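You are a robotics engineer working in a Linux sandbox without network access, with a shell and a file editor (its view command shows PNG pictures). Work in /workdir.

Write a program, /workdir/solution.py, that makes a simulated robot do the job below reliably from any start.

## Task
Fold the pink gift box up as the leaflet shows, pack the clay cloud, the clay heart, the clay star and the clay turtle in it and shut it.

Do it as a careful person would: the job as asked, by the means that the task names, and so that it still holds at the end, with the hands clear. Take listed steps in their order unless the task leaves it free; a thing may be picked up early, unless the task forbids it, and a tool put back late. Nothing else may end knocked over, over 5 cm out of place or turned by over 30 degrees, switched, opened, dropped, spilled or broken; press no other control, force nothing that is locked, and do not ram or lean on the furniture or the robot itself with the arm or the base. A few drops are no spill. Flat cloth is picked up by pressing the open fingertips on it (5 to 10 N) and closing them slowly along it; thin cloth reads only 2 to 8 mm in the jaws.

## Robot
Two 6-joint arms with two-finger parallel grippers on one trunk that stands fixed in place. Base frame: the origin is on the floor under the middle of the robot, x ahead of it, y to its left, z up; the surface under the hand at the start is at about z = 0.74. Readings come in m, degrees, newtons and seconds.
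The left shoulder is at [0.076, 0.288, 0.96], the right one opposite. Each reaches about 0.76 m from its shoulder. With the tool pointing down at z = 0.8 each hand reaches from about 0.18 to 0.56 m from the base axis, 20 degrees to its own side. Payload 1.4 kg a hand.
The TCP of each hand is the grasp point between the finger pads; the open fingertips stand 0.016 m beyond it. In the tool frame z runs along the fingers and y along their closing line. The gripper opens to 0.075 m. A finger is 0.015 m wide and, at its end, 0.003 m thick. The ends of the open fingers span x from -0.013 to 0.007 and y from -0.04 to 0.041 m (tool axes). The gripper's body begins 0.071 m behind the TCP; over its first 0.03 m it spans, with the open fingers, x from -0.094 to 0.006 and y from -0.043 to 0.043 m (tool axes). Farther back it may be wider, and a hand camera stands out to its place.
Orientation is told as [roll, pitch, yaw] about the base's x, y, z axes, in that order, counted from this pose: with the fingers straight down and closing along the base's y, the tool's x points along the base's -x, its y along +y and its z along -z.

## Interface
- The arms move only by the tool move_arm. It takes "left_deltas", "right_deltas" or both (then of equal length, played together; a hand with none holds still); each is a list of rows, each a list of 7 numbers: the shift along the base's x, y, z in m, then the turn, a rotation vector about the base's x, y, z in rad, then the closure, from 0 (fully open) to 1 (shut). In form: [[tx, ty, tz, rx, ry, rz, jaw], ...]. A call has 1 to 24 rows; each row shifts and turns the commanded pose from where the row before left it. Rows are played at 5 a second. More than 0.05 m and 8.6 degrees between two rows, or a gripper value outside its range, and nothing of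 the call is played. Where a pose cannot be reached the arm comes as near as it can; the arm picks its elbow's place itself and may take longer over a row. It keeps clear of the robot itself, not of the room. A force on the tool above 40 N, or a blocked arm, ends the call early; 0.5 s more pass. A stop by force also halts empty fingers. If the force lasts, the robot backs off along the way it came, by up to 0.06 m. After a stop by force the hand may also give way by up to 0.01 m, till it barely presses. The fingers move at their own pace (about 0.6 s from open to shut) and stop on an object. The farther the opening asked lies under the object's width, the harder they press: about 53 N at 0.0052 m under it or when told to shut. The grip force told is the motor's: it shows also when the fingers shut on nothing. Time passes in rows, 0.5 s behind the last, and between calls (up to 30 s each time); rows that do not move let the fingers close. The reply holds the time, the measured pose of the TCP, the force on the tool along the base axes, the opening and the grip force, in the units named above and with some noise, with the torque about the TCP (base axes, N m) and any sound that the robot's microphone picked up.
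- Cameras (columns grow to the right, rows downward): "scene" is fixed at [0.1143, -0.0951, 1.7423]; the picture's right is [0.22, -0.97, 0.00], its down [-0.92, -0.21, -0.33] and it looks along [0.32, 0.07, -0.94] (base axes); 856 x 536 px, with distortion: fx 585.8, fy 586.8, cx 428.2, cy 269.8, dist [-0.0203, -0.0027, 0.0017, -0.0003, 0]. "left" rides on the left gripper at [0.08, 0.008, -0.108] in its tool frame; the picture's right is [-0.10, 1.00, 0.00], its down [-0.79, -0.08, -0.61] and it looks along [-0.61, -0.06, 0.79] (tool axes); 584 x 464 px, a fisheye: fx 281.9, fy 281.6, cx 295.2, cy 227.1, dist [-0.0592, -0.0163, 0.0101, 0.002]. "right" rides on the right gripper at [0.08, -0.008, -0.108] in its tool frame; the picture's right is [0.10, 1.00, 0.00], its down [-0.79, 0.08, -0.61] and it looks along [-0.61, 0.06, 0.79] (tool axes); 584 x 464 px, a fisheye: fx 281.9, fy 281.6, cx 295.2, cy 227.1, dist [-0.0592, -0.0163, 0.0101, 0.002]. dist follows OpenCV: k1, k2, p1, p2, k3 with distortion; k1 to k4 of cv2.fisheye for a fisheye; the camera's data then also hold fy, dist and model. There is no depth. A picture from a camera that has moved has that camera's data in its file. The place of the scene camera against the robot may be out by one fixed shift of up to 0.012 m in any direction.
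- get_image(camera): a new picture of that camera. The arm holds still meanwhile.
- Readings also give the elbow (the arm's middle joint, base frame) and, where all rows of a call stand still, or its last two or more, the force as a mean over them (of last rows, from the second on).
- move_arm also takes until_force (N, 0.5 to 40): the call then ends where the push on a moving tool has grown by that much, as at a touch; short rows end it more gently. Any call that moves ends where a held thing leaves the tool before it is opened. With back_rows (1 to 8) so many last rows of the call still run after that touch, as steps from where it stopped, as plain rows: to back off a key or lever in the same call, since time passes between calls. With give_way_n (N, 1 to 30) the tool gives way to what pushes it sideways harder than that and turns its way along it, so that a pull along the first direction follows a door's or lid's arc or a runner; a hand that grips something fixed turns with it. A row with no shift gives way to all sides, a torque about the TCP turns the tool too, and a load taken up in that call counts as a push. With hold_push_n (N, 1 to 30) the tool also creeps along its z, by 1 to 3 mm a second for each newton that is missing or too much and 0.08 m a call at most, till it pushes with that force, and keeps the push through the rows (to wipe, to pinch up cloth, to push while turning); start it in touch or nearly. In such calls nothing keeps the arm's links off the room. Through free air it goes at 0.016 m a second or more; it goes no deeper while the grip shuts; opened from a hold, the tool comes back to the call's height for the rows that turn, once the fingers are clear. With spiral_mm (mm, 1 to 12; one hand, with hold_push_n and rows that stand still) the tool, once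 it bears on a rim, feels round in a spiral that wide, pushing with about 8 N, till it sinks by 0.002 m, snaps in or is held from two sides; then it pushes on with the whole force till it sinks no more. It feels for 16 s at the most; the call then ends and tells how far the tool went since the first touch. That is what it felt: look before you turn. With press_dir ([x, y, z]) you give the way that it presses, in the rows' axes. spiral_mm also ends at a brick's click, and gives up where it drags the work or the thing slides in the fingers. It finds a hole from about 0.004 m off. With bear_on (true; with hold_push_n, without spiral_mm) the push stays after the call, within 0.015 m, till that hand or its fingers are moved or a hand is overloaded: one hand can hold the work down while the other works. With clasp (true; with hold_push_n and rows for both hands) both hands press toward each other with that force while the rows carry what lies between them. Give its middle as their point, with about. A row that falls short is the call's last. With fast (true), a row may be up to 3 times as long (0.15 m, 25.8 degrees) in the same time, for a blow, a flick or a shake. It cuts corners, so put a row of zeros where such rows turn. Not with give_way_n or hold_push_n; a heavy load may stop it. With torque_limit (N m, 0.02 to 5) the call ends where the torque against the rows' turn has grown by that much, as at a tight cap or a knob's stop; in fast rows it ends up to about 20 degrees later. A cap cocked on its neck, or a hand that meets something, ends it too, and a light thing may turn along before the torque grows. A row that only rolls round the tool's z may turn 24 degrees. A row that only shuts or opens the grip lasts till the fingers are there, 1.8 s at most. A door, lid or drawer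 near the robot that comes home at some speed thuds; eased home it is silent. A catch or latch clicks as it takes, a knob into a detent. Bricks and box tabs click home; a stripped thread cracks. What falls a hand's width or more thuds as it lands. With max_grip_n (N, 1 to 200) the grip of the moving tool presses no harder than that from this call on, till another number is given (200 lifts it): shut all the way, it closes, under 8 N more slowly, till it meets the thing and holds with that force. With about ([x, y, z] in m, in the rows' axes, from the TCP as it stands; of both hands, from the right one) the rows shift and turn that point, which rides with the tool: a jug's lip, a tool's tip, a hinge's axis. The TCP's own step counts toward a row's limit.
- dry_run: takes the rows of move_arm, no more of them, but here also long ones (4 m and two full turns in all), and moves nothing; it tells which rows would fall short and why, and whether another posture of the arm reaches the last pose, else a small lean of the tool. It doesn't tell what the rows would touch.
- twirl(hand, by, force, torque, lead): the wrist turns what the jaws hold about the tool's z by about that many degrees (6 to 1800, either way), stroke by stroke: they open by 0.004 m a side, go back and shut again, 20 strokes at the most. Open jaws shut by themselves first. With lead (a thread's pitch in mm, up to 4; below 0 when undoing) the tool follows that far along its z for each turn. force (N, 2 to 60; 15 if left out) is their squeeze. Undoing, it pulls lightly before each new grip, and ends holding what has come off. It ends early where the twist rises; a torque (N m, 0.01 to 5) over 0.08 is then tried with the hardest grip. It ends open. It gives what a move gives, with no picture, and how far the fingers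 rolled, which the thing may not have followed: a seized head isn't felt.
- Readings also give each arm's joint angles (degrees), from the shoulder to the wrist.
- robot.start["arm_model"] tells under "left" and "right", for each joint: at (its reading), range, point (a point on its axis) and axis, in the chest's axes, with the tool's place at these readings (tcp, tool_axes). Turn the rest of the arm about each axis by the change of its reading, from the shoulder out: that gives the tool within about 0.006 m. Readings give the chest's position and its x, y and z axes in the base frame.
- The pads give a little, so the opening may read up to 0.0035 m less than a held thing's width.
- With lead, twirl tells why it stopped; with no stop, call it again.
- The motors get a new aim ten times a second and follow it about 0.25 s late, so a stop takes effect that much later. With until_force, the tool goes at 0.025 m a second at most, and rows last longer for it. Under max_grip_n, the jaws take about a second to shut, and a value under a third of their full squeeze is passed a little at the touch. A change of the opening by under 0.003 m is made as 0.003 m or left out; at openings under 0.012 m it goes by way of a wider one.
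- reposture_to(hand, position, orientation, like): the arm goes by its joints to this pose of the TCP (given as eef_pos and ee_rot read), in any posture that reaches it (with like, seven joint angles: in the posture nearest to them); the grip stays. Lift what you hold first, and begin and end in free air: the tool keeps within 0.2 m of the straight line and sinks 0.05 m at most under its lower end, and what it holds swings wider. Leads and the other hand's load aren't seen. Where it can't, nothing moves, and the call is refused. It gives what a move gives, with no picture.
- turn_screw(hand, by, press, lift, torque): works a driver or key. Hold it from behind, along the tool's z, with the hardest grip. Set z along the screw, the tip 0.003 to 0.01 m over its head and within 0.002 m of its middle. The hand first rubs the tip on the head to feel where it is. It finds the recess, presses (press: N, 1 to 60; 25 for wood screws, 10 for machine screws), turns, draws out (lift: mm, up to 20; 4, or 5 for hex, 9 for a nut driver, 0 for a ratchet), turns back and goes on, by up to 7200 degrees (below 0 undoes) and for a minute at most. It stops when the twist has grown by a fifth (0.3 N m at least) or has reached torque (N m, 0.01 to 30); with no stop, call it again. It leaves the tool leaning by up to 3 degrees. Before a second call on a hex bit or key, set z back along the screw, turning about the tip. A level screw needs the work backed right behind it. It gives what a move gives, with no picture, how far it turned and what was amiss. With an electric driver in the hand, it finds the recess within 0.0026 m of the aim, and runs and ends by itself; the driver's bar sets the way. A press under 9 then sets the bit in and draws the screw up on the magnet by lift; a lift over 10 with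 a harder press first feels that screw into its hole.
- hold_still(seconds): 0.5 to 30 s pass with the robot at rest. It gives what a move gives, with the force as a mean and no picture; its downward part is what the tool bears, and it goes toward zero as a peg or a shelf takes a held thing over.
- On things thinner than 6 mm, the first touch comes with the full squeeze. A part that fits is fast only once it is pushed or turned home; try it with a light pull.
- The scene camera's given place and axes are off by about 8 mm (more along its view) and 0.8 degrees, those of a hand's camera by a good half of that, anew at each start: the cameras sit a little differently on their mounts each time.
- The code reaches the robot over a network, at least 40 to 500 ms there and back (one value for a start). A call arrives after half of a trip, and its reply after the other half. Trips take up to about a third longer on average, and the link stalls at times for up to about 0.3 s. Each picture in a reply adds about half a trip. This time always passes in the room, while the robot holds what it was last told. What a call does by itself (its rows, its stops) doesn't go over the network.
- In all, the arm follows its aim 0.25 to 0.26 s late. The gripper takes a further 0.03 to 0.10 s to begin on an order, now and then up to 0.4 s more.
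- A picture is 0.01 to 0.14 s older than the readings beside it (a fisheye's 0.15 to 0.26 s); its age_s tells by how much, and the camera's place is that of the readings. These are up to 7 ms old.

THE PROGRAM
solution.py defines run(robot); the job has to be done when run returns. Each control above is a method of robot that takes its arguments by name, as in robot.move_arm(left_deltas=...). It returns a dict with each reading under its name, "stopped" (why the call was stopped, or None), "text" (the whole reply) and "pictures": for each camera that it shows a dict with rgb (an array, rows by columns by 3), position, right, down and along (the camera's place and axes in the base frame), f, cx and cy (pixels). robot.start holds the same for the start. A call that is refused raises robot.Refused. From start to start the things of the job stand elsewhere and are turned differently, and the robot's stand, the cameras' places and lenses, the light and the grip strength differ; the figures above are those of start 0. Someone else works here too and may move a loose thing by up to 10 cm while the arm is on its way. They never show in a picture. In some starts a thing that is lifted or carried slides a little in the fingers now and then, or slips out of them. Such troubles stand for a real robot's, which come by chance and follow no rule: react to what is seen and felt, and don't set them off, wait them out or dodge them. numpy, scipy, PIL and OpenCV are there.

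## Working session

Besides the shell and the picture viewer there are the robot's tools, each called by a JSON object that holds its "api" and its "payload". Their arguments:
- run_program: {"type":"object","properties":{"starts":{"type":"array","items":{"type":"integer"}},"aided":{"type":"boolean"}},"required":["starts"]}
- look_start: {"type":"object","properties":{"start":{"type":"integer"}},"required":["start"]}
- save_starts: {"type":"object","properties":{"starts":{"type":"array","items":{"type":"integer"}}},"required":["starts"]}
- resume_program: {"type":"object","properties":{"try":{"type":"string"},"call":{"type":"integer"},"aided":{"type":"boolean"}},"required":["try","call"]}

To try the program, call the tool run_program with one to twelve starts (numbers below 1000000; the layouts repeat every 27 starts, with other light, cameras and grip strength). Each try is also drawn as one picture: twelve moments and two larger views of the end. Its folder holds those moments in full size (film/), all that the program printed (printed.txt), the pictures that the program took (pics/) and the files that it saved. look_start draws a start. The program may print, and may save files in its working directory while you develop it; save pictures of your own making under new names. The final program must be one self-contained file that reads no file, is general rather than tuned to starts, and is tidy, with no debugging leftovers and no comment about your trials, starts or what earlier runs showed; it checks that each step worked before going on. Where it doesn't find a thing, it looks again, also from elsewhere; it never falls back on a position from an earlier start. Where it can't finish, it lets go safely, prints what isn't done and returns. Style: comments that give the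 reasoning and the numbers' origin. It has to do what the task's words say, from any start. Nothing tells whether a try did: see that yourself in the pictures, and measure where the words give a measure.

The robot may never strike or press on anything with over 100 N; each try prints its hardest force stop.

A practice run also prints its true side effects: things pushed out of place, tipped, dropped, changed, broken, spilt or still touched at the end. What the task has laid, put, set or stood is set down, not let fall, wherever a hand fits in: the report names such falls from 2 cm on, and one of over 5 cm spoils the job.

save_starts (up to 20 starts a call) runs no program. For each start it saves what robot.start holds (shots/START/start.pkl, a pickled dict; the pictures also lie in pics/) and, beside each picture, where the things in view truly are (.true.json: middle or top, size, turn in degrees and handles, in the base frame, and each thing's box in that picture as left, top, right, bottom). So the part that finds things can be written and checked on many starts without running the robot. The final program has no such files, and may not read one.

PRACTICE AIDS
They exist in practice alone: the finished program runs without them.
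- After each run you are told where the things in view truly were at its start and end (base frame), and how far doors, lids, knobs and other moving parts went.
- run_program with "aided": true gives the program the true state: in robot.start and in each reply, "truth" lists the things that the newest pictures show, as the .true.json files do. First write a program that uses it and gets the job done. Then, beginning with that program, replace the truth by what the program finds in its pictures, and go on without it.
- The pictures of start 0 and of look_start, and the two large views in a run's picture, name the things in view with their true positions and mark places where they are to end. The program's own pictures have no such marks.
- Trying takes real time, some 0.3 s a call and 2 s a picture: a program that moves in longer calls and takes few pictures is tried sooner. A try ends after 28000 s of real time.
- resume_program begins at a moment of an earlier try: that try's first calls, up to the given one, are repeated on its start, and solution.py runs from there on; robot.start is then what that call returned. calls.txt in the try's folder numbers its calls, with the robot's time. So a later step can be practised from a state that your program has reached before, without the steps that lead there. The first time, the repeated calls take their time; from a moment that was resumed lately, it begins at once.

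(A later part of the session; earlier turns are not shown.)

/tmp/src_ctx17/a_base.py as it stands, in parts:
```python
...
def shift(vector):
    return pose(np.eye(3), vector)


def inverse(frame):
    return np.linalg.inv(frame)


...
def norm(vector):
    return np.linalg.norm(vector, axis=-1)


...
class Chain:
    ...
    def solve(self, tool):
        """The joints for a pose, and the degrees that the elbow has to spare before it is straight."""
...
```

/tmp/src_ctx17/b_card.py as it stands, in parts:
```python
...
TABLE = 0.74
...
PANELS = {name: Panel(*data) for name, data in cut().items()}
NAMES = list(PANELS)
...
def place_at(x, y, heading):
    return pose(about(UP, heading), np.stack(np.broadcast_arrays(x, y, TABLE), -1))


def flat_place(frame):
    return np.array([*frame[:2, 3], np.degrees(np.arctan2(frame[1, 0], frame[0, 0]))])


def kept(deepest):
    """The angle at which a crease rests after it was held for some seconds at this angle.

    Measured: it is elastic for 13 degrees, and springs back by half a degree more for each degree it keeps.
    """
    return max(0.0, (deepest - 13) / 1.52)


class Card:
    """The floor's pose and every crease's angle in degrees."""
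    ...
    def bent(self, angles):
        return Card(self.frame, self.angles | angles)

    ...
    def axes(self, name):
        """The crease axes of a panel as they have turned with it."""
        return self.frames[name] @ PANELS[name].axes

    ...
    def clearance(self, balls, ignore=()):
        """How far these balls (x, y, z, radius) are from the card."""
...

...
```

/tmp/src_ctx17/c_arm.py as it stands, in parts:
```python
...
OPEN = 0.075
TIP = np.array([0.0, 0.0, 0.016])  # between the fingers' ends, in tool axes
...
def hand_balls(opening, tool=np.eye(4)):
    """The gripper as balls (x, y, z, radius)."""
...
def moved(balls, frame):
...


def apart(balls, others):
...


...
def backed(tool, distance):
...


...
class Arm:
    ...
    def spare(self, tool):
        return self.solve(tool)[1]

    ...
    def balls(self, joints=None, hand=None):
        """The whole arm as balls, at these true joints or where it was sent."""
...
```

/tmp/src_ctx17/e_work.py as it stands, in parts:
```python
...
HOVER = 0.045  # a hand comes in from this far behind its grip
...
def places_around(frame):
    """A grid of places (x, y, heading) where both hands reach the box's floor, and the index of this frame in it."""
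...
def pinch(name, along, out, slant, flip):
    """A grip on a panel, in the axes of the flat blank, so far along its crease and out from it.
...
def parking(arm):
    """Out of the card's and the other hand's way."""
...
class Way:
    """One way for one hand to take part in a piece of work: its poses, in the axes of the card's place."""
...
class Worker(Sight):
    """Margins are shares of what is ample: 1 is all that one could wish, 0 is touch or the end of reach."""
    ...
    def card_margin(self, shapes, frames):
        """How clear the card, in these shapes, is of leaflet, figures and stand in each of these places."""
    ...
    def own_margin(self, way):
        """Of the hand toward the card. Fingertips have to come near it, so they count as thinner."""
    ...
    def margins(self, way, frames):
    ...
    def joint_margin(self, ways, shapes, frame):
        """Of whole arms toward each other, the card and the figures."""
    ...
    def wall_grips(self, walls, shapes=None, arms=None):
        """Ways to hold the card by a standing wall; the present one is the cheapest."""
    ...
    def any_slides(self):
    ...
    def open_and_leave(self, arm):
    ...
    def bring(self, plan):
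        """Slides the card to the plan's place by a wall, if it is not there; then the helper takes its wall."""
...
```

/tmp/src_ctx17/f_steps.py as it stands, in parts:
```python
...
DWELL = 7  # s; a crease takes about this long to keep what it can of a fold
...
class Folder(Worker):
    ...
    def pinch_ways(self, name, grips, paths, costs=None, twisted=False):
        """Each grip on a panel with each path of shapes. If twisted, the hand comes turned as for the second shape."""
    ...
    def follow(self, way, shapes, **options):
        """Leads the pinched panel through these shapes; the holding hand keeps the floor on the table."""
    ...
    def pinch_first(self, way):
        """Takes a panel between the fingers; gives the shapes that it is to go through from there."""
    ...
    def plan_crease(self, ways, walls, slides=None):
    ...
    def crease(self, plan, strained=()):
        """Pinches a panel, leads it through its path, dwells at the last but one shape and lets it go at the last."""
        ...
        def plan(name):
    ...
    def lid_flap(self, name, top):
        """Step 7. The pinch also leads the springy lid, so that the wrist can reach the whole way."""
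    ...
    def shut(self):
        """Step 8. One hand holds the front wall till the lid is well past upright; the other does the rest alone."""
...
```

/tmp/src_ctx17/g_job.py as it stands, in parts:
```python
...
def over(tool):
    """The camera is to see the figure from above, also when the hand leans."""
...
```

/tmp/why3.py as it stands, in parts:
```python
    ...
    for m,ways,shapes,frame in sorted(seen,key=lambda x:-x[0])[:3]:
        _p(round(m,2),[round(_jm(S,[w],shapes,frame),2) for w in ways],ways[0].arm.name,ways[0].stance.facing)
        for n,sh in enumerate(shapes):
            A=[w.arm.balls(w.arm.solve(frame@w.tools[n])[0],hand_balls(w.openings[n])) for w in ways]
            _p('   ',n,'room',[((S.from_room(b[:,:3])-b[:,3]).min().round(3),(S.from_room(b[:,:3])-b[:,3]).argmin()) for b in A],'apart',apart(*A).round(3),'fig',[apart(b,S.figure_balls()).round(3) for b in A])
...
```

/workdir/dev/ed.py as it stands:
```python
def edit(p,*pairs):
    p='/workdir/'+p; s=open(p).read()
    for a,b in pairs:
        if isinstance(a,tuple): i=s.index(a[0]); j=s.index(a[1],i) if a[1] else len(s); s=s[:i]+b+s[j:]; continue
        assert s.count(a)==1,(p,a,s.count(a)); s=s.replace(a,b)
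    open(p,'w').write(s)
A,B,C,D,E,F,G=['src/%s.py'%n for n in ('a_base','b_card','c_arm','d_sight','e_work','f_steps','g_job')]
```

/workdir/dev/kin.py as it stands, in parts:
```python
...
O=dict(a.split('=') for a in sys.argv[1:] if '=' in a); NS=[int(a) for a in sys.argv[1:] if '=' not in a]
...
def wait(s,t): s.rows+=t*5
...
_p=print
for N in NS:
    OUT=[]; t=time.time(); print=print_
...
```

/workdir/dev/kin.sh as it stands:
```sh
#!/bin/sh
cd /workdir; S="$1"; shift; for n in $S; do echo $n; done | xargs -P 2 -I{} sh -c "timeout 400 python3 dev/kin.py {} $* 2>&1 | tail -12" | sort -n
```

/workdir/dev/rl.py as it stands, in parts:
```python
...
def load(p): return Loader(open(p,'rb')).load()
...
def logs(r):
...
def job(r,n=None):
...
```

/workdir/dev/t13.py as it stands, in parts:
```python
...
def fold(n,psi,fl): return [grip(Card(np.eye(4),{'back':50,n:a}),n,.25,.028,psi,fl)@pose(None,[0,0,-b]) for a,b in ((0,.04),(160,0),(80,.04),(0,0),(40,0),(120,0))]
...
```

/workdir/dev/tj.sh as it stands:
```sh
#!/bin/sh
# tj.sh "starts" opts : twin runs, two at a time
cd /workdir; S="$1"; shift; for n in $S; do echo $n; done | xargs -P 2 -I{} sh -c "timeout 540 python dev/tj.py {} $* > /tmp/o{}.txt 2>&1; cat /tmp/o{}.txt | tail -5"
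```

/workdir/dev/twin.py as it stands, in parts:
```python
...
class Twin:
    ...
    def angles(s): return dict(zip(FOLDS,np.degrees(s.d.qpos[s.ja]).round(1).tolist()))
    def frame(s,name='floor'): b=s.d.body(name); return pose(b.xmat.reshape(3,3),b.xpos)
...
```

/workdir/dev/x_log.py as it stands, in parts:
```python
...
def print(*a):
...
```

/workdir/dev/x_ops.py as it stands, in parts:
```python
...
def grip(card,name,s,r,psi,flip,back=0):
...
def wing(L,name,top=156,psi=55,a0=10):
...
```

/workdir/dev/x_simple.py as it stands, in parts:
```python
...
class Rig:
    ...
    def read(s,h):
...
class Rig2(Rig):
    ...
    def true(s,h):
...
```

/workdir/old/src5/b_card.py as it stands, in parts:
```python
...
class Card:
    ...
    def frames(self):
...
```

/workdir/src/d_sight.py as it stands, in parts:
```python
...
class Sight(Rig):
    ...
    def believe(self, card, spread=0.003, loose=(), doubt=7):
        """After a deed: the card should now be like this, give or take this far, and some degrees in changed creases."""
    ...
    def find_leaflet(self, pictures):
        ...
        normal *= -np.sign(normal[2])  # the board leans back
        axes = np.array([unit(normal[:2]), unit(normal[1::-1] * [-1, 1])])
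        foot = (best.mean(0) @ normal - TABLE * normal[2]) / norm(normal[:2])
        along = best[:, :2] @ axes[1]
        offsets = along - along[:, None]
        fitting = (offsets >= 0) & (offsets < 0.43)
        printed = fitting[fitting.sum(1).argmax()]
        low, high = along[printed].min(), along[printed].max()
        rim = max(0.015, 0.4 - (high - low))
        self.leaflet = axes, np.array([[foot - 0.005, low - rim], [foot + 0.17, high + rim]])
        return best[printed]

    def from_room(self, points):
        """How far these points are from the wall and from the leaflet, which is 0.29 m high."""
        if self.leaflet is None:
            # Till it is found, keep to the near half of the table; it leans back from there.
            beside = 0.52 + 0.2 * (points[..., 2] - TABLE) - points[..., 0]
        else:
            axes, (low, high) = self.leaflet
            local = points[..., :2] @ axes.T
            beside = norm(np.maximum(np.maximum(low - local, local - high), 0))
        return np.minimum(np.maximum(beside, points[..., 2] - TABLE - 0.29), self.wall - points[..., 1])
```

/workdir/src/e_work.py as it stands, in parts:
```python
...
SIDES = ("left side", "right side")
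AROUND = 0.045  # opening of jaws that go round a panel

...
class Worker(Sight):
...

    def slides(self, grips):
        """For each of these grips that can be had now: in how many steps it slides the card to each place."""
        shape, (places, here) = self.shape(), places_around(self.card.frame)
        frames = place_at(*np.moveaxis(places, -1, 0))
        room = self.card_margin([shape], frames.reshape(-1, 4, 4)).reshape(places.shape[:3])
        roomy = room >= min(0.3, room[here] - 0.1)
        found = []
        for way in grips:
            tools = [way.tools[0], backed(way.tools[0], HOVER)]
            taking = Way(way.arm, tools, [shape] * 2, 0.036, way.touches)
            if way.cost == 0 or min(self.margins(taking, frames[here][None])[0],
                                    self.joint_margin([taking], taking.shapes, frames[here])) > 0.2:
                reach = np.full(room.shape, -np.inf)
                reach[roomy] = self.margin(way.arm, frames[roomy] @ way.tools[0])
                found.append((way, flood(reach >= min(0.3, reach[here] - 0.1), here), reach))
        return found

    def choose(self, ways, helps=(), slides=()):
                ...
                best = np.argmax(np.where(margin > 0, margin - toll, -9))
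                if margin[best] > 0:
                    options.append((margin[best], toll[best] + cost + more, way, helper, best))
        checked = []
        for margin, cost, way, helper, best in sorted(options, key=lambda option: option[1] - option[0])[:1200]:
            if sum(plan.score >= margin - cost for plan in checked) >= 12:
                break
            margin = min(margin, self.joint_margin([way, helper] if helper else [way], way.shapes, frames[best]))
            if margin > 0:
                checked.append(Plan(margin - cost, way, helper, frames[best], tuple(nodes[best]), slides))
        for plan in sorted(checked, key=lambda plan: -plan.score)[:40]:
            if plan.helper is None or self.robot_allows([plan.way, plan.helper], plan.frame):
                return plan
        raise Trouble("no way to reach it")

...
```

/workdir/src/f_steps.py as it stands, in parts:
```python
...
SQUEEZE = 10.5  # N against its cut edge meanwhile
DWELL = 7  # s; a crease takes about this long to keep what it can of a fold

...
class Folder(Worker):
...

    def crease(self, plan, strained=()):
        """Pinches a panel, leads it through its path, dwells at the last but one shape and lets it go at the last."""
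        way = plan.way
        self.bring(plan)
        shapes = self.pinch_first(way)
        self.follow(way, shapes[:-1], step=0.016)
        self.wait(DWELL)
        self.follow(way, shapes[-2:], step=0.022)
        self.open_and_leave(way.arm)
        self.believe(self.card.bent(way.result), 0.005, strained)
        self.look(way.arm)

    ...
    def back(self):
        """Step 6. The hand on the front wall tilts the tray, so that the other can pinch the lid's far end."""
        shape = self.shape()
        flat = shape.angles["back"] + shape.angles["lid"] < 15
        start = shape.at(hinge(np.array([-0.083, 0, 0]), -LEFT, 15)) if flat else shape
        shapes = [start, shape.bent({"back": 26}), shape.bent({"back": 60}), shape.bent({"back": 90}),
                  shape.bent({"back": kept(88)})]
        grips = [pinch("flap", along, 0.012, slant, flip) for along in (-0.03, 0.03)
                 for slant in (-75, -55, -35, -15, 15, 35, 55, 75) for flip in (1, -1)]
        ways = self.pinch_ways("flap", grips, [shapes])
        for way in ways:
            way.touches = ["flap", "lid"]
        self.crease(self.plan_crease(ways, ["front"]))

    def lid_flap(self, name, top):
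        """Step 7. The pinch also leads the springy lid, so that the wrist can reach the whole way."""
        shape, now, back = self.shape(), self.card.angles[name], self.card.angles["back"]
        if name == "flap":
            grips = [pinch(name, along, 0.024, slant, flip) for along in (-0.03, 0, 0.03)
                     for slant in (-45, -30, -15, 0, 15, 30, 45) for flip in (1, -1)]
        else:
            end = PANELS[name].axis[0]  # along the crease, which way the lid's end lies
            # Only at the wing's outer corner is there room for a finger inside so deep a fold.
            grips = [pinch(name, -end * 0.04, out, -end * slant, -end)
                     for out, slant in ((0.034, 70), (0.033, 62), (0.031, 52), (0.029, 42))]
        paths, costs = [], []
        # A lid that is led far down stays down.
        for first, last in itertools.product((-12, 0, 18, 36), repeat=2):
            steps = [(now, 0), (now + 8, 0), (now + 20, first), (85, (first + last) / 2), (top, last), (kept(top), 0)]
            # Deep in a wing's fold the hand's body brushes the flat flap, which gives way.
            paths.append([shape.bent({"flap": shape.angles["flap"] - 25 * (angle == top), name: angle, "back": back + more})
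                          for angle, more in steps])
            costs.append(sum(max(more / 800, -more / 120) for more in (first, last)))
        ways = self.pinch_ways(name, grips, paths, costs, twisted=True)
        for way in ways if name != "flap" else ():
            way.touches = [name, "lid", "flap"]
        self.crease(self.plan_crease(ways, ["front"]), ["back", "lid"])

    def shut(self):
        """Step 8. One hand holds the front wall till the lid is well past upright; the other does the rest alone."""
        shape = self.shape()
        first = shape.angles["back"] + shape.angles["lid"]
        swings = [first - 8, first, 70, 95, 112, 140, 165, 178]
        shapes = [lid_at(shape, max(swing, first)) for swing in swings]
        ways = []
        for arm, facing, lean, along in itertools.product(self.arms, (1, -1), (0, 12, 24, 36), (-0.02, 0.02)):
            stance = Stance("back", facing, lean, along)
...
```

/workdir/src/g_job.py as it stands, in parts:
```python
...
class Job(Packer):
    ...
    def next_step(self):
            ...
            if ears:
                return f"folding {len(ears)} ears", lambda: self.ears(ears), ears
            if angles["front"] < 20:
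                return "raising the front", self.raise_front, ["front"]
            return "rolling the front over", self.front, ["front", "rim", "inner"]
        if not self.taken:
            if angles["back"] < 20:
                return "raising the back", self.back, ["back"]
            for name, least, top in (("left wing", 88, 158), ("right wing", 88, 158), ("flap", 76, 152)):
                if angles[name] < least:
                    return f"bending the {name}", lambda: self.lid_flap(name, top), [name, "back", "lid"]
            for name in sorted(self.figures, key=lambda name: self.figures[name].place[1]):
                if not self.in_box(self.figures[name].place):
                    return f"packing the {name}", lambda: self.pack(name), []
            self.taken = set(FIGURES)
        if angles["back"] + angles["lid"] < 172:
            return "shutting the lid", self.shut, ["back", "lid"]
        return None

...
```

```bash
cd /workdir; cat > /tmp/e1.py <<'E'
exec(open('/workdir/dev/ed.py').read())
edit(E,("""    def slides(self, grips):
""","""    def taking_margin(self, way, frame):
        \"\"\"Of a hand that comes to a new grip on a wall, while the other is parked.\"\"\"
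        if way.cost == 0:
            return 1
        other, shapes = self.other(way.arm), way.shapes[:1] * 2
        taking = Way(way.arm, [way.tools[0], backed(way.tools[0], HOVER)], shapes, 0.036, way.touches)
        parked = Way(other, inverse(frame) @ parking(other), shapes, OPEN)
        return min(self.margins(taking, frame[None])[0], self.joint_margin([taking, parked], shapes, frame))

    def slides(self, grips):
"""),
(("            tools = [way.tools[0], backed(way.tools[0], HOVER)]\n","                reach = np.full("),"""            if self.taking_margin(way, frames[here]) > 0.2:
"""),
("""            if margin > 0:
                checked.append(""","""            if margin > 0 and helper and helper.wall:
                margin = min(margin, 3 * self.taking_margin(helper, frames[best]))
            if margin > 0:
                checked.append("""))
edit(F,(("    def crease(self, plan, strained=()):","        self.open_and_leave(way.arm)"),'''    def crease(self, plan, strained=(), after=1):
        """Pinches a panel and leads it through its path; it dwells where so many shapes are still to come."""
        way = plan.way
        self.bring(plan)
        shapes = self.pinch_first(way)
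        self.follow(way, shapes[:-after], step=0.016)
        self.wait(DWELL)
        self.follow(way, shapes[-after - 1:], step=0.022)
'''),
("""        shapes = [start, shape.bent({"back": 26}), shape.bent({"back": 60}), shape.bent({"back": 90}),
                  shape.bent({"back": kept(88)})]
""","""        shapes = [start] + [shape.bent({"back": angle}) for angle in (26, 60, 90, BACK)]
"""),
("DWELL = 7 ","BACK = kept(90 - 22)  # where the back wall rests; led by the lid's far end, it lags by 22 degrees\nDWELL = 7 "),
(("    def lid_flap(self, name, top):","    def shut(self):"),'''    def wing(self, name):
        """Step 7. A wing that rests short of square lands on a side's top edge, so it is folded far over."""
        shape, now, top = self.shape(), self.card.angles[name], 158
        end = PANELS[name].axis[0]  # along the crease, which way the lid's end lies
        # Only at the wing's outer corner is there room for a finger inside so deep a fold.
        grips = [pinch(name, -end * 0.04, out, -end * slant, -end)
                 for out, slant in ((0.034, 70), (0.033, 62), (0.031, 52), (0.029, 42))]
        paths, costs = [], []
        # The pinch also leads the springy lid, so that the wrist can reach the whole way; led far down, it stays down.
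        for first, last in itertools.product((-12, 0, 18, 36), repeat=2):
            steps = [(now, 0), (now + 8, 0), (now + 20, first), (85, (first + last) / 2), (top, last), (kept(top), 0)]
            # Deep in the fold the hand's body brushes the flat flap, which gives way.
            paths.append([shape.bent({"flap": shape.angles["flap"] - 25 * (angle == top), name: angle,
                                      "back": shape.angles["back"] + more}) for angle, more in steps])
            costs.append(sum(max(more / 800, -more / 120) for more in (first, last)))
        ways = self.pinch_ways(name, grips, paths, costs, twisted=True)
        for way in ways:
            way.touches = [name, "lid", "flap"]
        self.crease(self.plan_crease(ways, ["front"]), ["back", "lid"])

    def flap(self):
        """Step 7. The wrist turns far enough only with the lid led down, so the hand raises it again afterwards."""
        shape, now, back, top = self.shape(), self.card.angles["flap"], self.card.angles["back"], 148
        grips = [pinch("flap", along, 0.026, slant, flip) for along in (-0.03, 0, 0.03)
                 for slant in (-45, -30, -15, 0, 15, 30, 45) for flip in (1, -1)]
        paths, costs = [], []
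        for first, last in itertools.product((back, back + 18, back + 36), (4, 13, 22)):
            steps = [(now, back), (now + 8, back), (now + 20, first), (85, (first + last) / 2), (top, last),
                     (kept(top), 72), (kept(top), BACK)]
            # Deep in the fold the hand's body may brush the wings, which give way.
            paths.append([shape.bent({"flap": angle, "back": swing} | dict.fromkeys(WINGS * (angle == top), 60))
                          for angle, swing in steps])
            costs.append((first - last) / 500)
        ways = self.pinch_ways("flap", grips, paths, costs, twisted=True)
        self.crease(self.plan_crease(ways, ["front"]), ["back", "lid", *WINGS], after=2)

'''))
edit(E,('AROUND = 0.045','WINGS = ("left wing", "right wing")\nAROUND = 0.045'))
edit(G,(('            for name, least, top in (("left wing"','            for name in sorted(self.figures, key=lambda name: self.figures[name].place[1]):'),'''            for name in WINGS:
                if angles[name] < 88:
                    return f"bending the {name}", lambda: self.wing(name), [name, "back", "lid"]
            if angles["flap"] < 76:
                return "bending the flap", self.flap, ["flap", "back", "lid"]
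'''))
E
python /tmp/e1.py; sed -i 's/\[round(_jm(S,\[w\],shapes,frame),2) for w in ways\],//' /tmp/why3.py; python dev/kin.py 4 why=/tmp/why3.py stop=pack v=1 | sed 's/np.float64//g;s/np.int64//g' & python dev/kin.py 5 job=057_start5:510  v=1; wait
```

```text
no way to reach it [('first_side', 120), ('best_of', 237)]
('left side', 'right side') no way to reach it 87
-0.64 left -1
    0 room [((-0.013), (74)), ((0.172), (74))] apart 0.108 fig [(0.064), (0.252)]
    1 room [((0.1), (46)), ((0.172), (74))] apart 0.022 fig [(0.234), (0.252)]
    2 room [((0.008), (75)), ((0.172), (74))] apart 0.14 fig [(0.013), (0.252)]
    3 room [((-0.011), (75)), ((0.172), (74))] apart 0.11 fig [(0.025), (0.252)]
4 LEFT e 47, in withdraw
    tb=sys.exc_info()[2]; fr=[f for f,_ in traceback.walk_tb(tb)]; _p(sys.exc_info()[1],[(f.f_code.co_name,f.f_lineno) for f in fr[1:]]); globals()['FR']={f.f_code.co_name:f.f_locals for f in fr}; exec(open(O['why']).read(),globals()); sys.exit()
                                                                                                                                                                                                     ~~~~^^^^^^^^^^^^^^^^^^^^^^^^^^^^^^^^^
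  File "<string>", line 13, in <module>
IndexError: index 4 is out of bounds for axis 0 with size 4
 5s robot 101s putuas pustas pustas [no way to reach it]
5 LEFT Traceback (most recent call last):
  File "/workdir/dev/kin.py", line 56, in <module>
    try: left=S.work()
              ~~~~~~^^
  File "/workdir/src/g_job.py", line 330, in work
    deed()
    ~~~~^^
  File "/workdir/src/f_steps.py", line 421, in flap
    paths.append([shape.bent({"flap": angle, "back": swing} | dict.fromkeys(WINGS * (angle == top), 60))
                                                                            ~~~~~~^~~~~~~~~~~~~~~~
TypeError: can't multiply sequence by non-int of type 'numpy.bool'
 6s robot 109s belewi:0.64@0.46,0.03,-116 beriwi:0.40@0.54,0.03,154
```

```bash
cd /workdir; cat > /tmp/e1.py <<'E'
exec(open('/workdir/dev/ed.py').read())
edit(F,("""            paths.append([shape.bent({"flap": angle, "back": swing} | dict.fromkeys(WINGS * (angle == top), 60))
                          for angle, swing in steps])
""","""            paths.append([shape.bent({"flap": angle, "back": swing} | {wing: 60 for wing in WINGS if angle == top})
                          for angle, swing in steps])
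"""))
E
python /tmp/e1.py; sed -i 's/frame@w.tools\[n\]/frame@w.tools[n%len(w.tools)]/; s/w.openings\[n\]/w.openings[n%len(w.tools)]/; s/\[:3\]:/[:2]:/' /tmp/why3.py; python dev/kin.py 4 why=/tmp/why3.py stop=pack v=1 | sed 's/np.float64//g;s/np.int64//g' & python dev/kin.py 5 job=057_start5:510  v=1; wait; grep -n "^LEAF" dev/x_truth.py | cut -c1-900
```

```text
no way to reach it [('first_side', 120), ('best_of', 237)]
('left side', 'right side') no way to reach it 87
-0.64 left -1
    0 room [((-0.013), (74)), ((0.172), (74))] apart 0.108 fig [(0.064), (0.252)]
    1 room [((0.1), (46)), ((0.172), (74))] apart 0.022 fig [(0.234), (0.252)]
    2 room [((0.008), (75)), ((0.172), (74))] apart 0.14 fig [(0.013), (0.252)]
    3 room [((-0.011), (75)), ((0.172), (74))] apart 0.11 fig [(0.025), (0.252)]
    4 room [((-0.011), (74)), ((0.172), (74))] apart 0.125 fig [(0.062), (0.252)]
-0.64 left -1
    0 room [((-0.013), (74)), ((0.141), (75))] apart 0.112 fig [(0.064), (0.272)]
    1 room [((0.1), (46)), ((0.141), (75))] apart 0.02 fig [(0.234), (0.272)]
    2 room [((0.008), (75)), ((0.141), (75))] apart 0.174 fig [(0.013), (0.272)]
    3 room [((-0.011), (75)), ((0.141), (75))] apart 0.132 fig [(0.025), (0.272)]
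    4 room [((-0.011), (74)), ((0.141), (75))] apart 0.136 fig [(0.062), (0.272)]
('right side', 'left side') no way to reach it 0
{'cloud': array([0.35, 0.31, 0.75]), 'heart': array([0.33, 0.42, 0.75]), 'star': array([0.31, 0.36, 0.75]), 'turtle': array([0.26, 0.4 , 0.75])} [  0.3    0.08 -12.  ] 0.6
5 ok 20s robot 435s belewi:0.64@0.46,0.03,-116 beriwi:0.40@0.54,0.03,154 befl:-0.29@0.32,0.01,54 pacl:0.93@0.34,0.01,44 patu past pahe shli:0.58@0.38,0.03,74
6:LEAF={0:(.60,.06,.58,.5),1:(.54,.1,.65,.5),2:(.64,.16,.66,.56),3:(.65,-.21,1.05,-.21),4:(.45,.22,.53,.6),5:(.59,.22,.66,.6),6:(.61,-.01,.69,.42),7:(.65,.16,.66,.56),8:(.65,.14,.66,.54),9:(.59,.12,.6,.52),10:(.65,.14,.68,.54),11:(.55,.08,.58,.48),12:(.57,.09,.57,.49),13:(.53,.14,.6,.54),14:(.61,.04,.66,.44),15:(.65,.14,.65,.54),16:(.57,.16,.55,.56),17:(.59,.02,.58,.42),18:(.65,.08,.62,.48),19:(.57,.16,.54,.56),20:(.65,.14,.62,.54),21:(.55,.06,.58,.46),22:(.63,.02,.6,.42),23:(.59,.06,.56,.46),24:(.63,.06,.68,.46),25:(.61,.04,.58,.44),26:(.57,-.04,.52,.36)}
```

```bash
cd /workdir; python - <<'E'
import json,glob
for n in (4,13,26):
  for f in glob.glob(f'shots/{n}/pics/*.true.json'):
    for t in json.load(open(f))['things']:
        if 'leaflet' in t['name']: print(n,{k:v for k,v in t.items() if k!='box'})
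E
cat > /tmp/why1.py <<'E'
def diag(s,p):
    w,h,fr=p.way,p.helper,p.frame
    _p('PLAN',w.arm.name,'score %.2f'%p.score,'cost %.2f'%w.cost,flat_place(fr).round(2),'own %.2f'%s.own_margin(w),'reach',[round(float(s.margin(w.arm,fr@t)[0]),2) for t in w.tools],'joint %.2f'%s.joint_margin([w,h] if h else [w],w.shapes,fr), 'grip',hasattr(w,'grip') and (inverse(PANELS[w.name].axes)@w.grip@shift(TIP))[:3,[0,2,3]].T.round(3).tolist(),'back',[round(x.angles['back']) for x in w.shapes])
    if h: _p('   helper',h.cost,'%.2f'%s.margins(h,fr[None])[0],'taking %.2f'%(s.taking_margin(h,fr) if h.wall else 9))
    for n,sh in enumerate(w.shapes):
        A=[x.arm.balls(x.arm.solve(fr@x.tools[n%len(x.tools)])[0],hand_balls(x.openings[n%len(x.tools)])) for x in ([w,h] if h else [w])]
        st=moved(A[0][A[0][:,3]>.0095],inverse(fr)); st[:,3]-=.009*(st[:,3]<.013); d={k:sh.clearance(st,[m for m in NAMES if m!=k]) for k in NAMES}; k=min(d,key=d.get)
        _p('   ',n,k,round(d[k]*1e3),'apart',h and round(apart(*A)*1e3),'spare',round(float(w.arm.spare(fr@w.tools[n]))))
_b=Worker.bring
def bring(s,p):
    if O.get('diag') in s.name: diag(s,p)
    _b(s,p)
Worker.bring=bring
E
cp /tmp/why1.py dev/diag.py; sed -i "s|^for N in NS:|if 'diag' in O: exec(open('/workdir/dev/diag.py').read())\nfor N in NS:|" dev/kin.py; python dev/kin.py 5 job=057_start5:510  v=1 diag=befl stop=pack; python dev/kin.py 5 job=057_start5:570  v=1 diag=befl stop=pack "do=S.believe(S.card.bent({'left wing':95,'right wing':95}))"
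```

```text
4 {'name': 'box leaflet', 'centre': [0.595, 0.403, 0.873], 'size': [0.42, 0.193, 0.265], 'yaw': -106.0, 'tilt': 0, 'foot_top_z': [0.74, 1.005]}
4 {'name': 'box leaflet', 'centre': [0.595, 0.403, 0.873], 'size': [0.42, 0.193, 0.265], 'yaw': -106.0, 'tilt': 0, 'foot_top_z': [0.74, 1.005]}
4 {'name': 'box leaflet', 'centre': [0.595, 0.403, 0.873], 'size': [0.42, 0.193, 0.265], 'yaw': -106.0, 'tilt': 0, 'foot_top_z': [0.74, 1.005]}
PLAN left score -0.29 cost 0.06 [ 0.32  0.01 53.89] own 0.24 reach [1.0, 0.79, 0.82, 1.0, 1.0, 0.26, 1.0, 1.0, 1.0] joint 0.24 grip [[-0.707, 0.707, 0.0], [-0.707, -0.707, 0.0], [0.026, 0.0, 0.0]] back [36, 36, 36, 36, 20, 4, 72, 36, 36]
   helper 0.15 0.61 taking 0.34
    0 flap 65 apart 287 spare 28
    1 flap 39 apart 257 spare 28
    2 flap 29 apart 271 spare 28
    3 flap 29 apart 266 spare 37
    4 flap 29 apart 203 spare 40
    5 left wing 3 apart 151 spare 4
    6 flap 29 apart 52 spare 26
    7 flap 29 apart 141 spare 34
    8 left wing 59 apart 151 spare 30
5 ok 15s robot 189s belewi:0.64@0.46,0.03,-116 beriwi:0.40@0.54,0.03,154 befl:-0.29@0.32,0.01,54
PLAN left score -0.27 cost 0.06 [ 0.32  0.02 53.81] own 0.24 reach [0.94, 0.57, 0.6, 0.85, 1.0, 0.33, 1.0, 1.0, 1.0] joint 0.24 grip [[-0.707, 0.707, 0.0], [-0.707, -0.707, 0.0], [0.026, 0.0, 0.0]] back [34, 34, 34, 34, 19, 4, 72, 36, 36]
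   helper 0.15 0.56 taking 0.16
    0 flap 65 apart 281 spare 26
    1 flap 39 apart 251 spare 26
    2 flap 29 apart 264 spare 26
    3 flap 29 apart 260 spare 34
    4 flap 29 apart 197 spare 42
    5 left wing 3 apart 140 spare 5
    6 flap 29 apart 48 spare 28
    7 flap 29 apart 134 spare 34
    8 left wing 59 apart 146 spare 30
5 ok 8s robot 80s befl:-0.27@0.32,0.02,54
```

```bash
cd /workdir; sed -i 's/{wing: 60 for wing in WINGS/{wing: 80 for wing in WINGS/' src/f_steps.py;  python dev/kin.py 5 job=057_start5:570  v=1 diag=befl stop=pack "do=S.believe(S.card.bent({'left wing':95,'right wing':95}))"; python - <<'E'
exec(open('/workdir/dev/rl.py').read())
L=logs('057_start5'); 
for m in L['moves']:
    if 578<=m['n']<=586:
        c=Card(*m['card']); t=m['aim']['left'][0]; print(m['n'],m['by'],(inverse(c.frame)@t)[:3].round(2).tolist())
S=job('057_start5',570); m=[m for m in L['moves'] if m['n']==580][0]; c=Card(*m['card']); print((inverse(c.axes('flap'))@m['aim']['left'][0]@shift(TIP)).round(3))
E
```

```text
PLAN left score -0.36 cost 0.02 [ 0.38  0.02 73.81] own 0.50 reach [1.0, 0.72, 0.73, 0.82, 1.0, 0.92, 0.99, 1.0, 1.0] joint 0.05 grip [[-0.5, 0.866, 0.0], [-0.866, -0.5, 0.0], [0.026, -0.03, 0.0]] back [34, 34, 34, 34, 28, 22, 72, 36, 36]
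   helper 0.15 0.41 taking 0.41
    0 flap 73 apart 280 spare 30
    1 flap 41 apart 264 spare 33
    2 flap 37 apart 272 spare 33
    3 flap 37 apart 270 spare 44
    4 flap 37 apart 153 spare 61
    5 left wing 6 apart 35 spare 14
    6 flap 37 apart 12 spare 15
    7 flap 37 apart 109 spare 54
    8 flap 72 apart 101 spare 52
5 ok 10s robot 77s befl:-0.36@0.38,0.02,74
578 ['lid_flap', 'crease', 'pinch_first'] [[-0.38, 0.66, -0.65, 0.28], [0.87, -0.0, -0.5, 0.01], [-0.33, -0.75, -0.57, 0.14]]
580 ['pinch_first', 'g', 'clamp'] [[-0.38, 0.66, -0.65, 0.28], [0.87, 0.0, -0.5, 0.01], [-0.33, -0.75, -0.57, 0.14]]
581 ['lid_flap', 'crease', 'follow'] [[0.47, 0.35, 0.81, 0.25], [0.87, -0.0, -0.5, 0.01], [-0.17, 0.94, -0.3, 0.04]]
582 ['lid_flap', 'crease', 'follow'] [[0.47, 0.35, 0.81, 0.25], [0.87, -0.0, -0.5, 0.01], [-0.17, 0.94, -0.3, 0.04]]
583 ['crease', 'g', 'wait'] [[0.47, 0.35, 0.81, 0.25], [0.87, -0.0, -0.5, 0.01], [-0.17, 0.94, -0.3, 0.04]]
585 ['lid_flap', 'crease', 'follow'] [[0.28, 0.83, 0.49, 0.23], [0.87, -0.0, -0.5, 0.01], [-0.41, 0.56, -0.72, 0.14]]
586 ['crease', 'leave', 'open_and_leave'] [[0.28, 0.83, 0.49, 0.23], [0.87, -0.0, -0.5, 0.01], [-0.41, 0.56, -0.72, 0.14]]
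[[-0.49  0.15 -0.86  0.02]
 [ 0.87  0.   -0.5  -0.  ]
 [-0.08 -0.99 -0.13  0.01]
 [ 0.    0.    0.    1.  ]]
```

```bash
cd /workdir; cat > /tmp/e1.py <<'E'
exec(open('/workdir/dev/ed.py').read())
edit(F,(("    def crease(self, plan, strained=(), after=1):","        self.open_and_leave(way.arm)"),'''    def crease(self, plan, strained=(), dwells=1):
        """Pinches a panel, leads it through its path and lets it go; it dwells at so many shapes before the last."""
        way = plan.way
        self.bring(plan)
        shapes = self.pinch_first(way)
        self.follow(way, shapes[:-dwells], step=0.016)
        for pair in itertools.pairwise(shapes[-dwells - 1:]):
            self.wait(DWELL)
            self.follow(way, pair, step=0.02)
'''),
("(kept(top), 72), (kept(top), BACK)]","(60, 88), (kept(top), BACK)]"),
("after=2)","dwells=2)"),
("for along in (-0.03, 0, 0.03)\n                 for slant in (-45, -30, -15, 0, 15, 30, 45) for flip in (1, -1)]\n        paths, costs = [], []\n        for first, last in itertools.product((back","for along in (-0.03, -0.015, 0, 0.015, 0.03)\n                 for slant in (-38, -28, -15, 0, 15, 28, 38) for flip in (1, -1)]\n        paths, costs = [], []\n        for first, last in itertools.product((back"))
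edit(D,(("        rim = max(0.015, 0.4 - (high - low))","        return np.minimum(np.maximum(beside"),'''        rim = max(0.015, 0.4 - (high - low))
        self.leaflet = axes, np.array([[foot - 0.005, low - rim], [foot + 0.2, high + rim]])
        return best[printed]

    def from_room(self, points):
        """How far these points are from the wall and from the leaflet, which is 0.29 m high at most and leans back."""
        back = 0.2 * (points[..., 2] - TABLE)
        if self.leaflet is None:
            beside = 0.52 + back - points[..., 0]  # till it is found, keep to the near half of the table
        else:
            axes, (low, high) = self.leaflet
            local = points[..., :2] @ axes.T - back[..., None] * [1, 0]
            beside = norm(np.maximum(np.maximum(low - local, local - high), 0))
'''))
E
python /tmp/e1.py; python dev/kin.py 5 job=057_start5:570  v=1 diag=befl stop=pack "do=S.believe(S.card.bent({'left wing':95,'right wing':95}))" & python dev/kin.py 4 v=1 stop=ears; wait
```

```text
4 ok 5s robot 220s putuas pustas pustas rafisi:0.83@0.34,-0.04,-52 rarisi:0.89@0.40,-0.04,8
PLAN left score -0.15 cost 0.06 [ 0.3   0.06 53.81] own 0.79 reach [0.42, 1.0, 1.0, 1.0, 1.0, 0.72, 1.0, 1.0, 1.0] joint 0.78 grip [[-0.616, 0.788, 0.0], [-0.788, -0.616, 0.0], [0.026, -0.015, 0.0]] back [34, 34, 34, 34, 19, 4, 88, 36, 36]
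   helper 0.15 0.50 taking 0.12
    0 flap 73 apart 297 spare 6
    1 flap 42 apart 264 spare 21
    2 flap 33 apart 277 spare 21
    3 flap 33 apart 272 spare 36
    4 flap 33 apart 205 spare 46
    5 lid 18 apart 137 spare 11
    6 flap 33 apart 41 spare 28
    7 flap 33 apart 145 spare 37
    8 left wing 70 apart 158 spare 34
5 ok 17s robot 88s befl:-0.15@0.30,0.06,54
```

```bash
cd /workdir; timeout 570 dev/kin.sh "0 1 2 4 8 9 13 14 16 19" | sed 's/.*rafisi:/rafisi:/' 
```

```text
(no output)
```

```bash
cd /workdir; pkill -f dev/kin.py; sed -i 's/ | sort -n$//' dev/kin.sh; cat dev/kin.sh; grep -n "dwells" src/f_steps.py | head; (nohup dev/kin.sh "0 1 2 4 8 9 13 14 16 19" > /tmp/kin_all.txt 2>&1 &); sleep 420; sed 's/ pu.*rafisi:/ rafisi:/' /tmp/kin_all.txt
```

```text
#!/bin/sh
cd /workdir; S="$1"; shift; for n in $S; do echo $n; done | xargs -P 2 -I{} sh -c "timeout 400 python3 dev/kin.py {} $* 2>&1 | tail -12"
240:    def crease(self, plan, strained=(), dwells=1):
241:        """Pinches a panel, leads it through its path and lets it go; it dwells at so many shapes before the last."""
245:        self.follow(way, shapes[:-dwells], step=0.016)
246:        for pair in itertools.pairwise(shapes[-dwells - 1:]):
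426:        self.crease(self.plan_crease(ways, ["front"]), ["back", "lid", *WINGS], dwells=2)
1 ok 66s robot 1107s rafisi:0.93 rarisi:0.87 fo4ea:0.58 fo3ea:0.65 fo2ea:0.23 fo1ea:0.34 rafr:0.42 rofrov:0.75 raba:0.73 belewi:0.63 beriwi:0.43 befl:-0.24 pacl:0.94 patu pahe past shli:0.51
0 ok 73s robot 1197s rafisi:0.92 ralesi:0.87 fo4ea:0.67 fo3ea:0.65 fo2ea:0.06 fo1ea:0.28 rafr:0.42 rofrov:0.40 raba:0.77 belewi:0.31 beriwi:0.38 befl:-0.26 past:0.93 patu pacl pahe shli:0.34
4 ok 71s robot 1074s rafisi:0.83 rarisi:0.89 fo4ea:0.57 fo3ea:0.38 fo2ea:0.51 fo1ea:0.45 rafr:0.35 rofrov:0.37 raba:0.77 belewi:0.60 beriwi:0.40 befl:-0.33 pacl:0.96 past patu pahe shli:0.63
2 ok 87s robot 1157s rafisi:0.92 rarisi:0.91 fo4ea:0.53 fo3ea:0.39 fo2ea:0.48 fo1ea:0.44 rafr:0.49 rofrov:0.80 raba:0.77 belewi:0.62 beriwi:0.40 befl:0.11 patu:0.93 pahe past pacl shli:0.45
8 ok 81s robot 1159s rafisi:1.00 rarisi:0.83 fo4ea:0.57 fo3ea:0.39 fo2ea:0.49 fo1ea:0.46 rafr:0.50 rofrov:0.80 raba:0.79 belewi:0.62 beriwi:0.41 befl:0.13 pahe:0.93 past pacl patu shli:0.47
9 ok 115s robot 1211s rafisi:0.93 ralesi:0.87 fo4ea:0.67 fo3ea:0.65 fo2ea:0.32 fo1ea:0.38 rafr:0.42 rofrov:0.79 raba:0.77 belewi:0.63 beriwi:0.43 [no way to reach it] befl [no way to reach it] befl befl:-0.54 past:0.96 patu pahe pacl shli:0.36
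13 ok 73s robot 1124s rafisi:0.92 ralesi:0.87 fo4ea:0.67 fo3ea:0.64 fo2ea:0.22 fo1ea:0.39 rafr:0.45 rofrov:0.79 raba:0.71 belewi:0.62 beriwi:0.43 befl:-0.20 pacl:0.94 pahe past patu shli:0.54
14 ok 89s robot 1204s rafisi:1.00 rarisi:0.86 fo4ea:0.57 fo3ea:0.54 fo2ea:0.41 fo1ea:-0.02 rafr:0.64 rofrov:0.80 raba:0.71 belewi:0.62 beriwi:0.42 [no way to reach it] befl befl:-0.52 pacl:1.00 pahe past patu shli:0.42
16 ok 104s robot 1128s rafisi:0.90 ralesi:0.86 fo4ea:0.67 fo3ea:0.64 fo2ea:0.38 fo1ea:0.36 rafr:0.47 rofrov:0.47 raba:0.77 belewi:0.60 beriwi:0.40 [no way to reach it] befl [no way to reach it] befl befl:-0.42 pahe:1.00 past pacl patu shli:0.52
```

```bash
cd /workdir; grep -v "^   rebase" runs/058_start5/log.txt | head -24 | cut -c1-190; python - <<'E'
exec(open('/workdir/dev/rl.py').read())
L=logs('058_start5'); 
for m in L['moves']:
    if m['n']<=612 and m['by'][-1] in('follow','clamp'):
        c=Card(*m['card'])
        for a in('left','right'):
            t=m['aim'][a][0]; print(m['n'],a,m['by'][-1],(inverse(c.frame)@t@shift(TIP))[:3].T.round(2).tolist())
E
python dev/kin.py 9 diag=befl stop=pack v=1 | cut -c1-250 | head -14
```

```text
resumed ('057_start5', 570)
  state [  0.52    0.057 153.814] front=90 rim=95 inner=86 back=34 ls=92 lfe=90 lbe=89 lw=82 rs=89 rfe=87 rbe=90 rw=81
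STEP 570 t=0 bending the flap
   plan flap right [  0.44  -0.04 -76.19] score 0.40 ('front', 0.15) 14.6s
   look 578 r ok 117/5 [2 2 0] 
   peek 581 clamp [2 2 0] tilt 0 back=31 front=90 inner=86 lbe=89 ls=92 lw=84 rbe=89 rs=90 rim=93
   look 591 l ok 143/23 [ 4 -2  0] rfe=90-4 rw=84-4
   peek 594 clamp [ 4 -2  0] tilt 0 back=32 front=90 inner=86 lbe=89 ls=92 rbe=89 rfe=90 rs=90 rw=84 rim=93
   look 599 r ok 113/0 [ 5 -4  0] rfe=90-4
   peek 601 clamp [ 5 -4  0] tilt 0 front=90 inner=87 ls=92 lw=84 rfe=90 rs=90 rw=84 rim=93
   peek 606 dwell [ 3 -1 -1] tilt 0 flap=152 front=90 inner=87 ls=92 lw=84 rfe=90 rs=90 rw=84 rim=94
   look 612 r ok 136/1 [ 5 -1  0] rfe=90-4
  state [  0.441  -0.043 -76.86 ] front=89 rim=95 inner=86 back=32 flap=91 ls=92 lfe=90 lbe=89 lw=83 rs=89 rfe=86 rbe=89 rw=83
  figs heart [267 417][7 3] star [412 410][-5 -3] turtle [340 403][-2  0] cloud [483 327][-1  0]
STEP 612 t=1101 packing the cloud
   plan  left [  0.4   -0.04 -46.86] score 0.90 None 0.3s
   look 620 l ok 0/0 [ 3 -4  0] 
   look 634 l ok 155/2 [ 5 -2  0] 
  state [  0.403  -0.041 -47.411] front=88 rim=95 inner=86 back=31 flap=90 ls=92 lfe=90 lbe=89 lw=83 rs=90 rfe=86 rbe=89 rw=84
  figs heart [267 417][7 3] star [412 410][-5 -3] turtle [340 403][-2  0] cloud [363 -53][ 7 -2]
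STEP 634 t=1142 packing the turtle
   look 637 l ok 0/0 [ 5 -2  0] 
   look 655 l ok 135/4 [ 6 -1  0] 
  state [  0.404  -0.04  -47.059] front=88 rim=95 inner=86 back=31 flap=89 ls=91 lfe=90 lbe=89 lw=83 rs=89 rfe=86 rbe=89 rw=84
582 left clamp [[0.79, 0.6, -0.09], [0.6, -0.8, -0.0], [-0.07, -0.05, -1.0], [0.36, -0.11, 0.21]]
582 right clamp [[0.88, 0.02, -0.47], [-0.0, -1.0, -0.03], [-0.47, 0.03, -0.88], [-0.03, 0.08, 0.03]]
595 left clamp [[0.0, -0.98, -0.21], [-1.0, -0.0, -0.02], [0.02, 0.21, -0.98], [-0.08, 0.03, 0.03]]
595 right clamp [[-0.39, -0.92, -0.09], [-0.92, 0.39, -0.0], [0.03, 0.08, -1.0], [0.23, -0.25, 0.21]]
602 left clamp [[0.0, -0.98, -0.21], [-1.0, 0.0, -0.02], [0.02, 0.21, -0.98], [-0.08, 0.03, 0.03]]
602 right clamp [[-0.38, -0.87, -0.33], [-0.66, 0.0, 0.75], [-0.65, 0.5, -0.57], [0.27, -0.0, 0.13]]
603 left follow [[-0.0, -0.98, -0.21], [-1.0, 0.0, -0.0], [0.0, 0.21, -0.98], [-0.08, 0.03, 0.03]]
603 right follow [[0.5, -0.87, -0.06], [-0.13, 0.0, -0.99], [0.86, 0.5, -0.11], [0.25, -0.0, 0.08]]
604 left follow [[-0.0, -0.98, -0.21], [-1.0, 0.0, -0.0], [0.0, 0.21, -0.98], [-0.08, 0.03, 0.03]]
604 right follow [[0.5, -0.87, -0.06], [-0.13, 0.0, -0.99], [0.86, 0.5, -0.11], [0.25, -0.0, 0.08]]
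607 left follow [[-0.0, -0.98, -0.21], [-1.0, 0.0, -0.0], [0.0, 0.21, -0.98], [-0.08, 0.03, 0.03]]
607 right follow [[0.28, -0.87, -0.41], [-0.83, 0.0, -0.56], [0.49, 0.5, -0.72], [0.24, 0.0, 0.13]]
PLAN left score -0.54 cost 0.06 [ 0.3   0.02 47.  ] own 0.32 reach [0.57, 0.79, 0.84, 1.0, 1.0, 0.91, 1.0, 1.0, 1.0] joint 0.19 grip [[-0.616, 0.788, 0.0], [-0.788, -0.616, 0.0], [0.026, 0.0, 0.0]] back [36, 36, 36, 36, 20, 4, 88, 36, 36]
   helper 0.15 0.68 taking 0.25
    0 flap 73 apart 293 spare 9
    1 flap 42 apart 260 spare 23
    2 flap 33 apart 273 spare 23
    3 flap 33 apart 267 spare 37
    4 flap 33 apart 204 spare 51
    5 left wing 4 apart 141 spare 14
    6 flap 33 apart 57 spare 30
    7 flap 33 apart 149 spare 41
    8 left wing 68 apart 162 spare 38
9 ok 86s robot 969s puclas <h r0.51 l52 ro-0 b8> puheas <s r0.63 l44 ro-0 b22> <s r0.55 l28 ro-0 b22> pustas pustas putuas putuas rafisi:0.93@0.36,-0.08,7 ralesi:0.87@0.34,-0.08,-33 fo4ea:0.67@0.34,-0.08,-33 fo3ea:0.65@0.36,-0.06,-123 fo2ea:0.32@0.46
```

```bash
cd /workdir; python - <<'E'
exec(open('/workdir/dev/rl.py').read())
for run,n,nm,j in(('058_start5',603,'right',612),('057_start5',581,'left',570)):
    L=logs(run); S=job(run,j); m=[m for m in L['moves'] if m['n']==n][0]; c=Card(*m['card']).bent({'flap':152,'back':22 if nm=='right' else 9})
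    B={}
    for a in S.arms:
        t=m['aim'][a.name][0]; a.offsets=m['aim'][a.name][4]; q,sp=a.solve(t); B[a.name]=a.balls(q,hand_balls(.003)); print(a.name,'spare',sp.round(),np.degrees(q).round())
    b=B[nm]; o=B['left' if nm=='right' else 'right']
    D=cdist(b[:,:3],o[:,:3])-b[:,3:]-o[:,3]; print('apart',D.min().round(3),np.unravel_index(D.argmin(),D.shape))
    for w in (84,95,80):
        cc=c.bent({'left wing':w,'right wing':w}); st=b[b[:,3]>.0095].copy(); st[:,3]-=.009*(st[:,3]<.013)
        print(w,{k:round(1e3*cc.clearance(st,[x for x in NAMES if x!=k])) for k in NAMES if cc.clearance(st,[x for x in NAMES if x!=k])<.03})
    print('table',(b[:,2]-b[:,3]-TABLE).min().round(3),'room',(S.from_room(b[:,:3])-b[:,3]).min().round(3))
E
```

```text
left spare 42.0 [-33.  51.  75.  45.  81. -46.]
right spare 15.0 [ 27.  56. 120. -64. 163. -66.]
apart 0.079 (np.int64(74), np.int64(53))
84 {'back': 27, 'lid': 12, 'left back ear': 28, 'right side': 19, 'right back ear': 14, 'right wing': 13}
95 {'back': 27, 'lid': 12, 'left back ear': 28, 'right side': 19, 'right back ear': 14, 'right wing': 8}
80 {'back': 27, 'lid': 12, 'left back ear': 28, 'right side': 19, 'right back ear': 14, 'right wing': 15}
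table 0.046 room 0.307
left spare 16.0 [-35.  67.  74.  56.  18. -29.]
right spare 47.0 [ 27.  29. 128. -18. 102.  21.]
apart 0.082 (np.int64(75), np.int64(49))
84 {'back': 27, 'lid': 12, 'left side': 18, 'left back ear': 9, 'left wing': 13, 'right back ear': 15}
95 {'back': 27, 'lid': 12, 'left side': 18, 'left back ear': 9, 'left wing': 8, 'right back ear': 15}
80 {'back': 27, 'lid': 12, 'left side': 18, 'left back ear': 9, 'left wing': 15, 'right back ear': 15}
table 0.028 room 0.081
```

```bash
cd /workdir; cat > /tmp/t1.py <<'E'
import os; os.environ['OMP_NUM_THREADS']='1'
exec(open('/workdir/dev/rl.py').read())
S=job('057_start5',570); S.robot_allows=lambda *a: True; S.fickle=0
S.believe(S.card.bent({'left wing':95,'right wing':95}))
sl=S.any_slides(); P,here=places_around(S.card.frame)
print('holder',S.holder.arm.name,S.holder.wall)
for w,st,re in sl:
    h=P[st<np.inf][:,2]; print(w.arm.name,w.wall,w.cost,len(h),h.min().round(),h.max().round())
shape=S.shape(); back=S.card.angles['back']
fr=place_at(.44,-.04,-76)
for last in (22,13,4):
 for rer in (None,(60,88),(90,88),(45,75)):
  steps=[(0,back),(8,back),(20,back),(85,(back+last)/2),(148,last)]+([rer] if rer else [])+[(89,36)]
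  path=[shape.bent({'flap':a,'back':b}) for a,b in steps]
  ways=[w for w in S.pinch_ways('flap',[pinch('flap',0,.026,s,f) for s in(30,-30) for f in(1,-1)],[path],twisted=True) if w.arm.name=='right']
  w=max(ways,key=lambda w:S.margins(w,fr[None])[0]); hs=[h for h in S.wall_grips(['front']) if h.arm.name=='left']
  print(last,rer,'own %.2f'%S.own_margin(w),[round(float(S.margin(w.arm,fr@t)[0]),2) for t in w.tools],'joint',max(round(min(S.joint_margin([w,h],w.shapes,fr),S.margins(h,fr[None])[0]),2) for h in hs), 'room %.2f'%S.card_margin(w.shapes,fr[None])[0])
E
python /tmp/t1.py
```

```text
holder right front
left left side 0.15 1089 14.0 264.0
left left side 0.15 1151 24.0 264.0
left right side 0.15 1089 24.0 254.0
left right side 0.15 995 24.0 264.0
right front 0.15 994 24.0 184.0
right front 0.15 1192 14.0 184.0
right left side 0.15 1125 4.0 154.0
right left side 0.15 1561 94.0 304.0
right left side 0.15 1670 94.0 304.0
right left side 0.15 1319 4.0 154.0
right front 0 994 24.0 184.0
22 None own 0.60 [1.0, 1.0, 1.0, 1.0, 1.0, 1.0, 1.0, 1.0] joint 0.6 room 1.00
22 (60, 88) own 0.60 [1.0, 1.0, 1.0, 1.0, 1.0, 1.0, 1.0, 1.0, 1.0] joint -0.36 room 1.00
22 (90, 88) own -0.92 [-11.06, -8.48, -8.43, -7.52, -4.69, -7.04, -9.93, -4.95, -6.99] joint -1.2 room 1.00
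22 (45, 75) own 0.60 [1.0, 1.0, 1.0, 1.0, 1.0, 1.0, 1.0, 1.0, 1.0] joint 0.6 room 1.00
13 None own 0.60 [1.0, 1.0, 1.0, 1.0, 1.0, 1.0, 1.0, 1.0] joint 0.6 room 1.00
13 (60, 88) own 0.60 [1.0, 1.0, 1.0, 1.0, 1.0, 1.0, 1.0, 1.0, 1.0] joint -0.36 room 1.00
13 (90, 88) own -0.92 [-11.06, -8.48, -8.43, -7.52, -4.64, -6.45, -9.93, -4.95, -6.99] joint -1.37 room 1.00
13 (45, 75) own 0.60 [1.0, 1.0, 1.0, 1.0, 1.0, 1.0, 1.0, 1.0, 1.0] joint 0.6 room 1.00
4 None own 0.60 [1.0, 1.0, 1.0, 1.0, 1.0, 1.0, 1.0, 1.0] joint 0.6 room 1.00
4 (60, 88) own 0.60 [1.0, 1.0, 1.0, 1.0, 1.0, 1.0, 1.0, 1.0, 1.0] joint -0.36 room 1.00
4 (90, 88) own -0.92 [-11.06, -8.48, -8.43, -7.52, -4.65, -5.87, -9.93, -4.95, -6.99] joint -1.2 room 1.00
4 (45, 75) own 0.60 [1.0, 1.0, 1.0, 1.0, 1.0, 1.0, 1.0, 1.0, 1.0] joint 0.6 room 1.00
```

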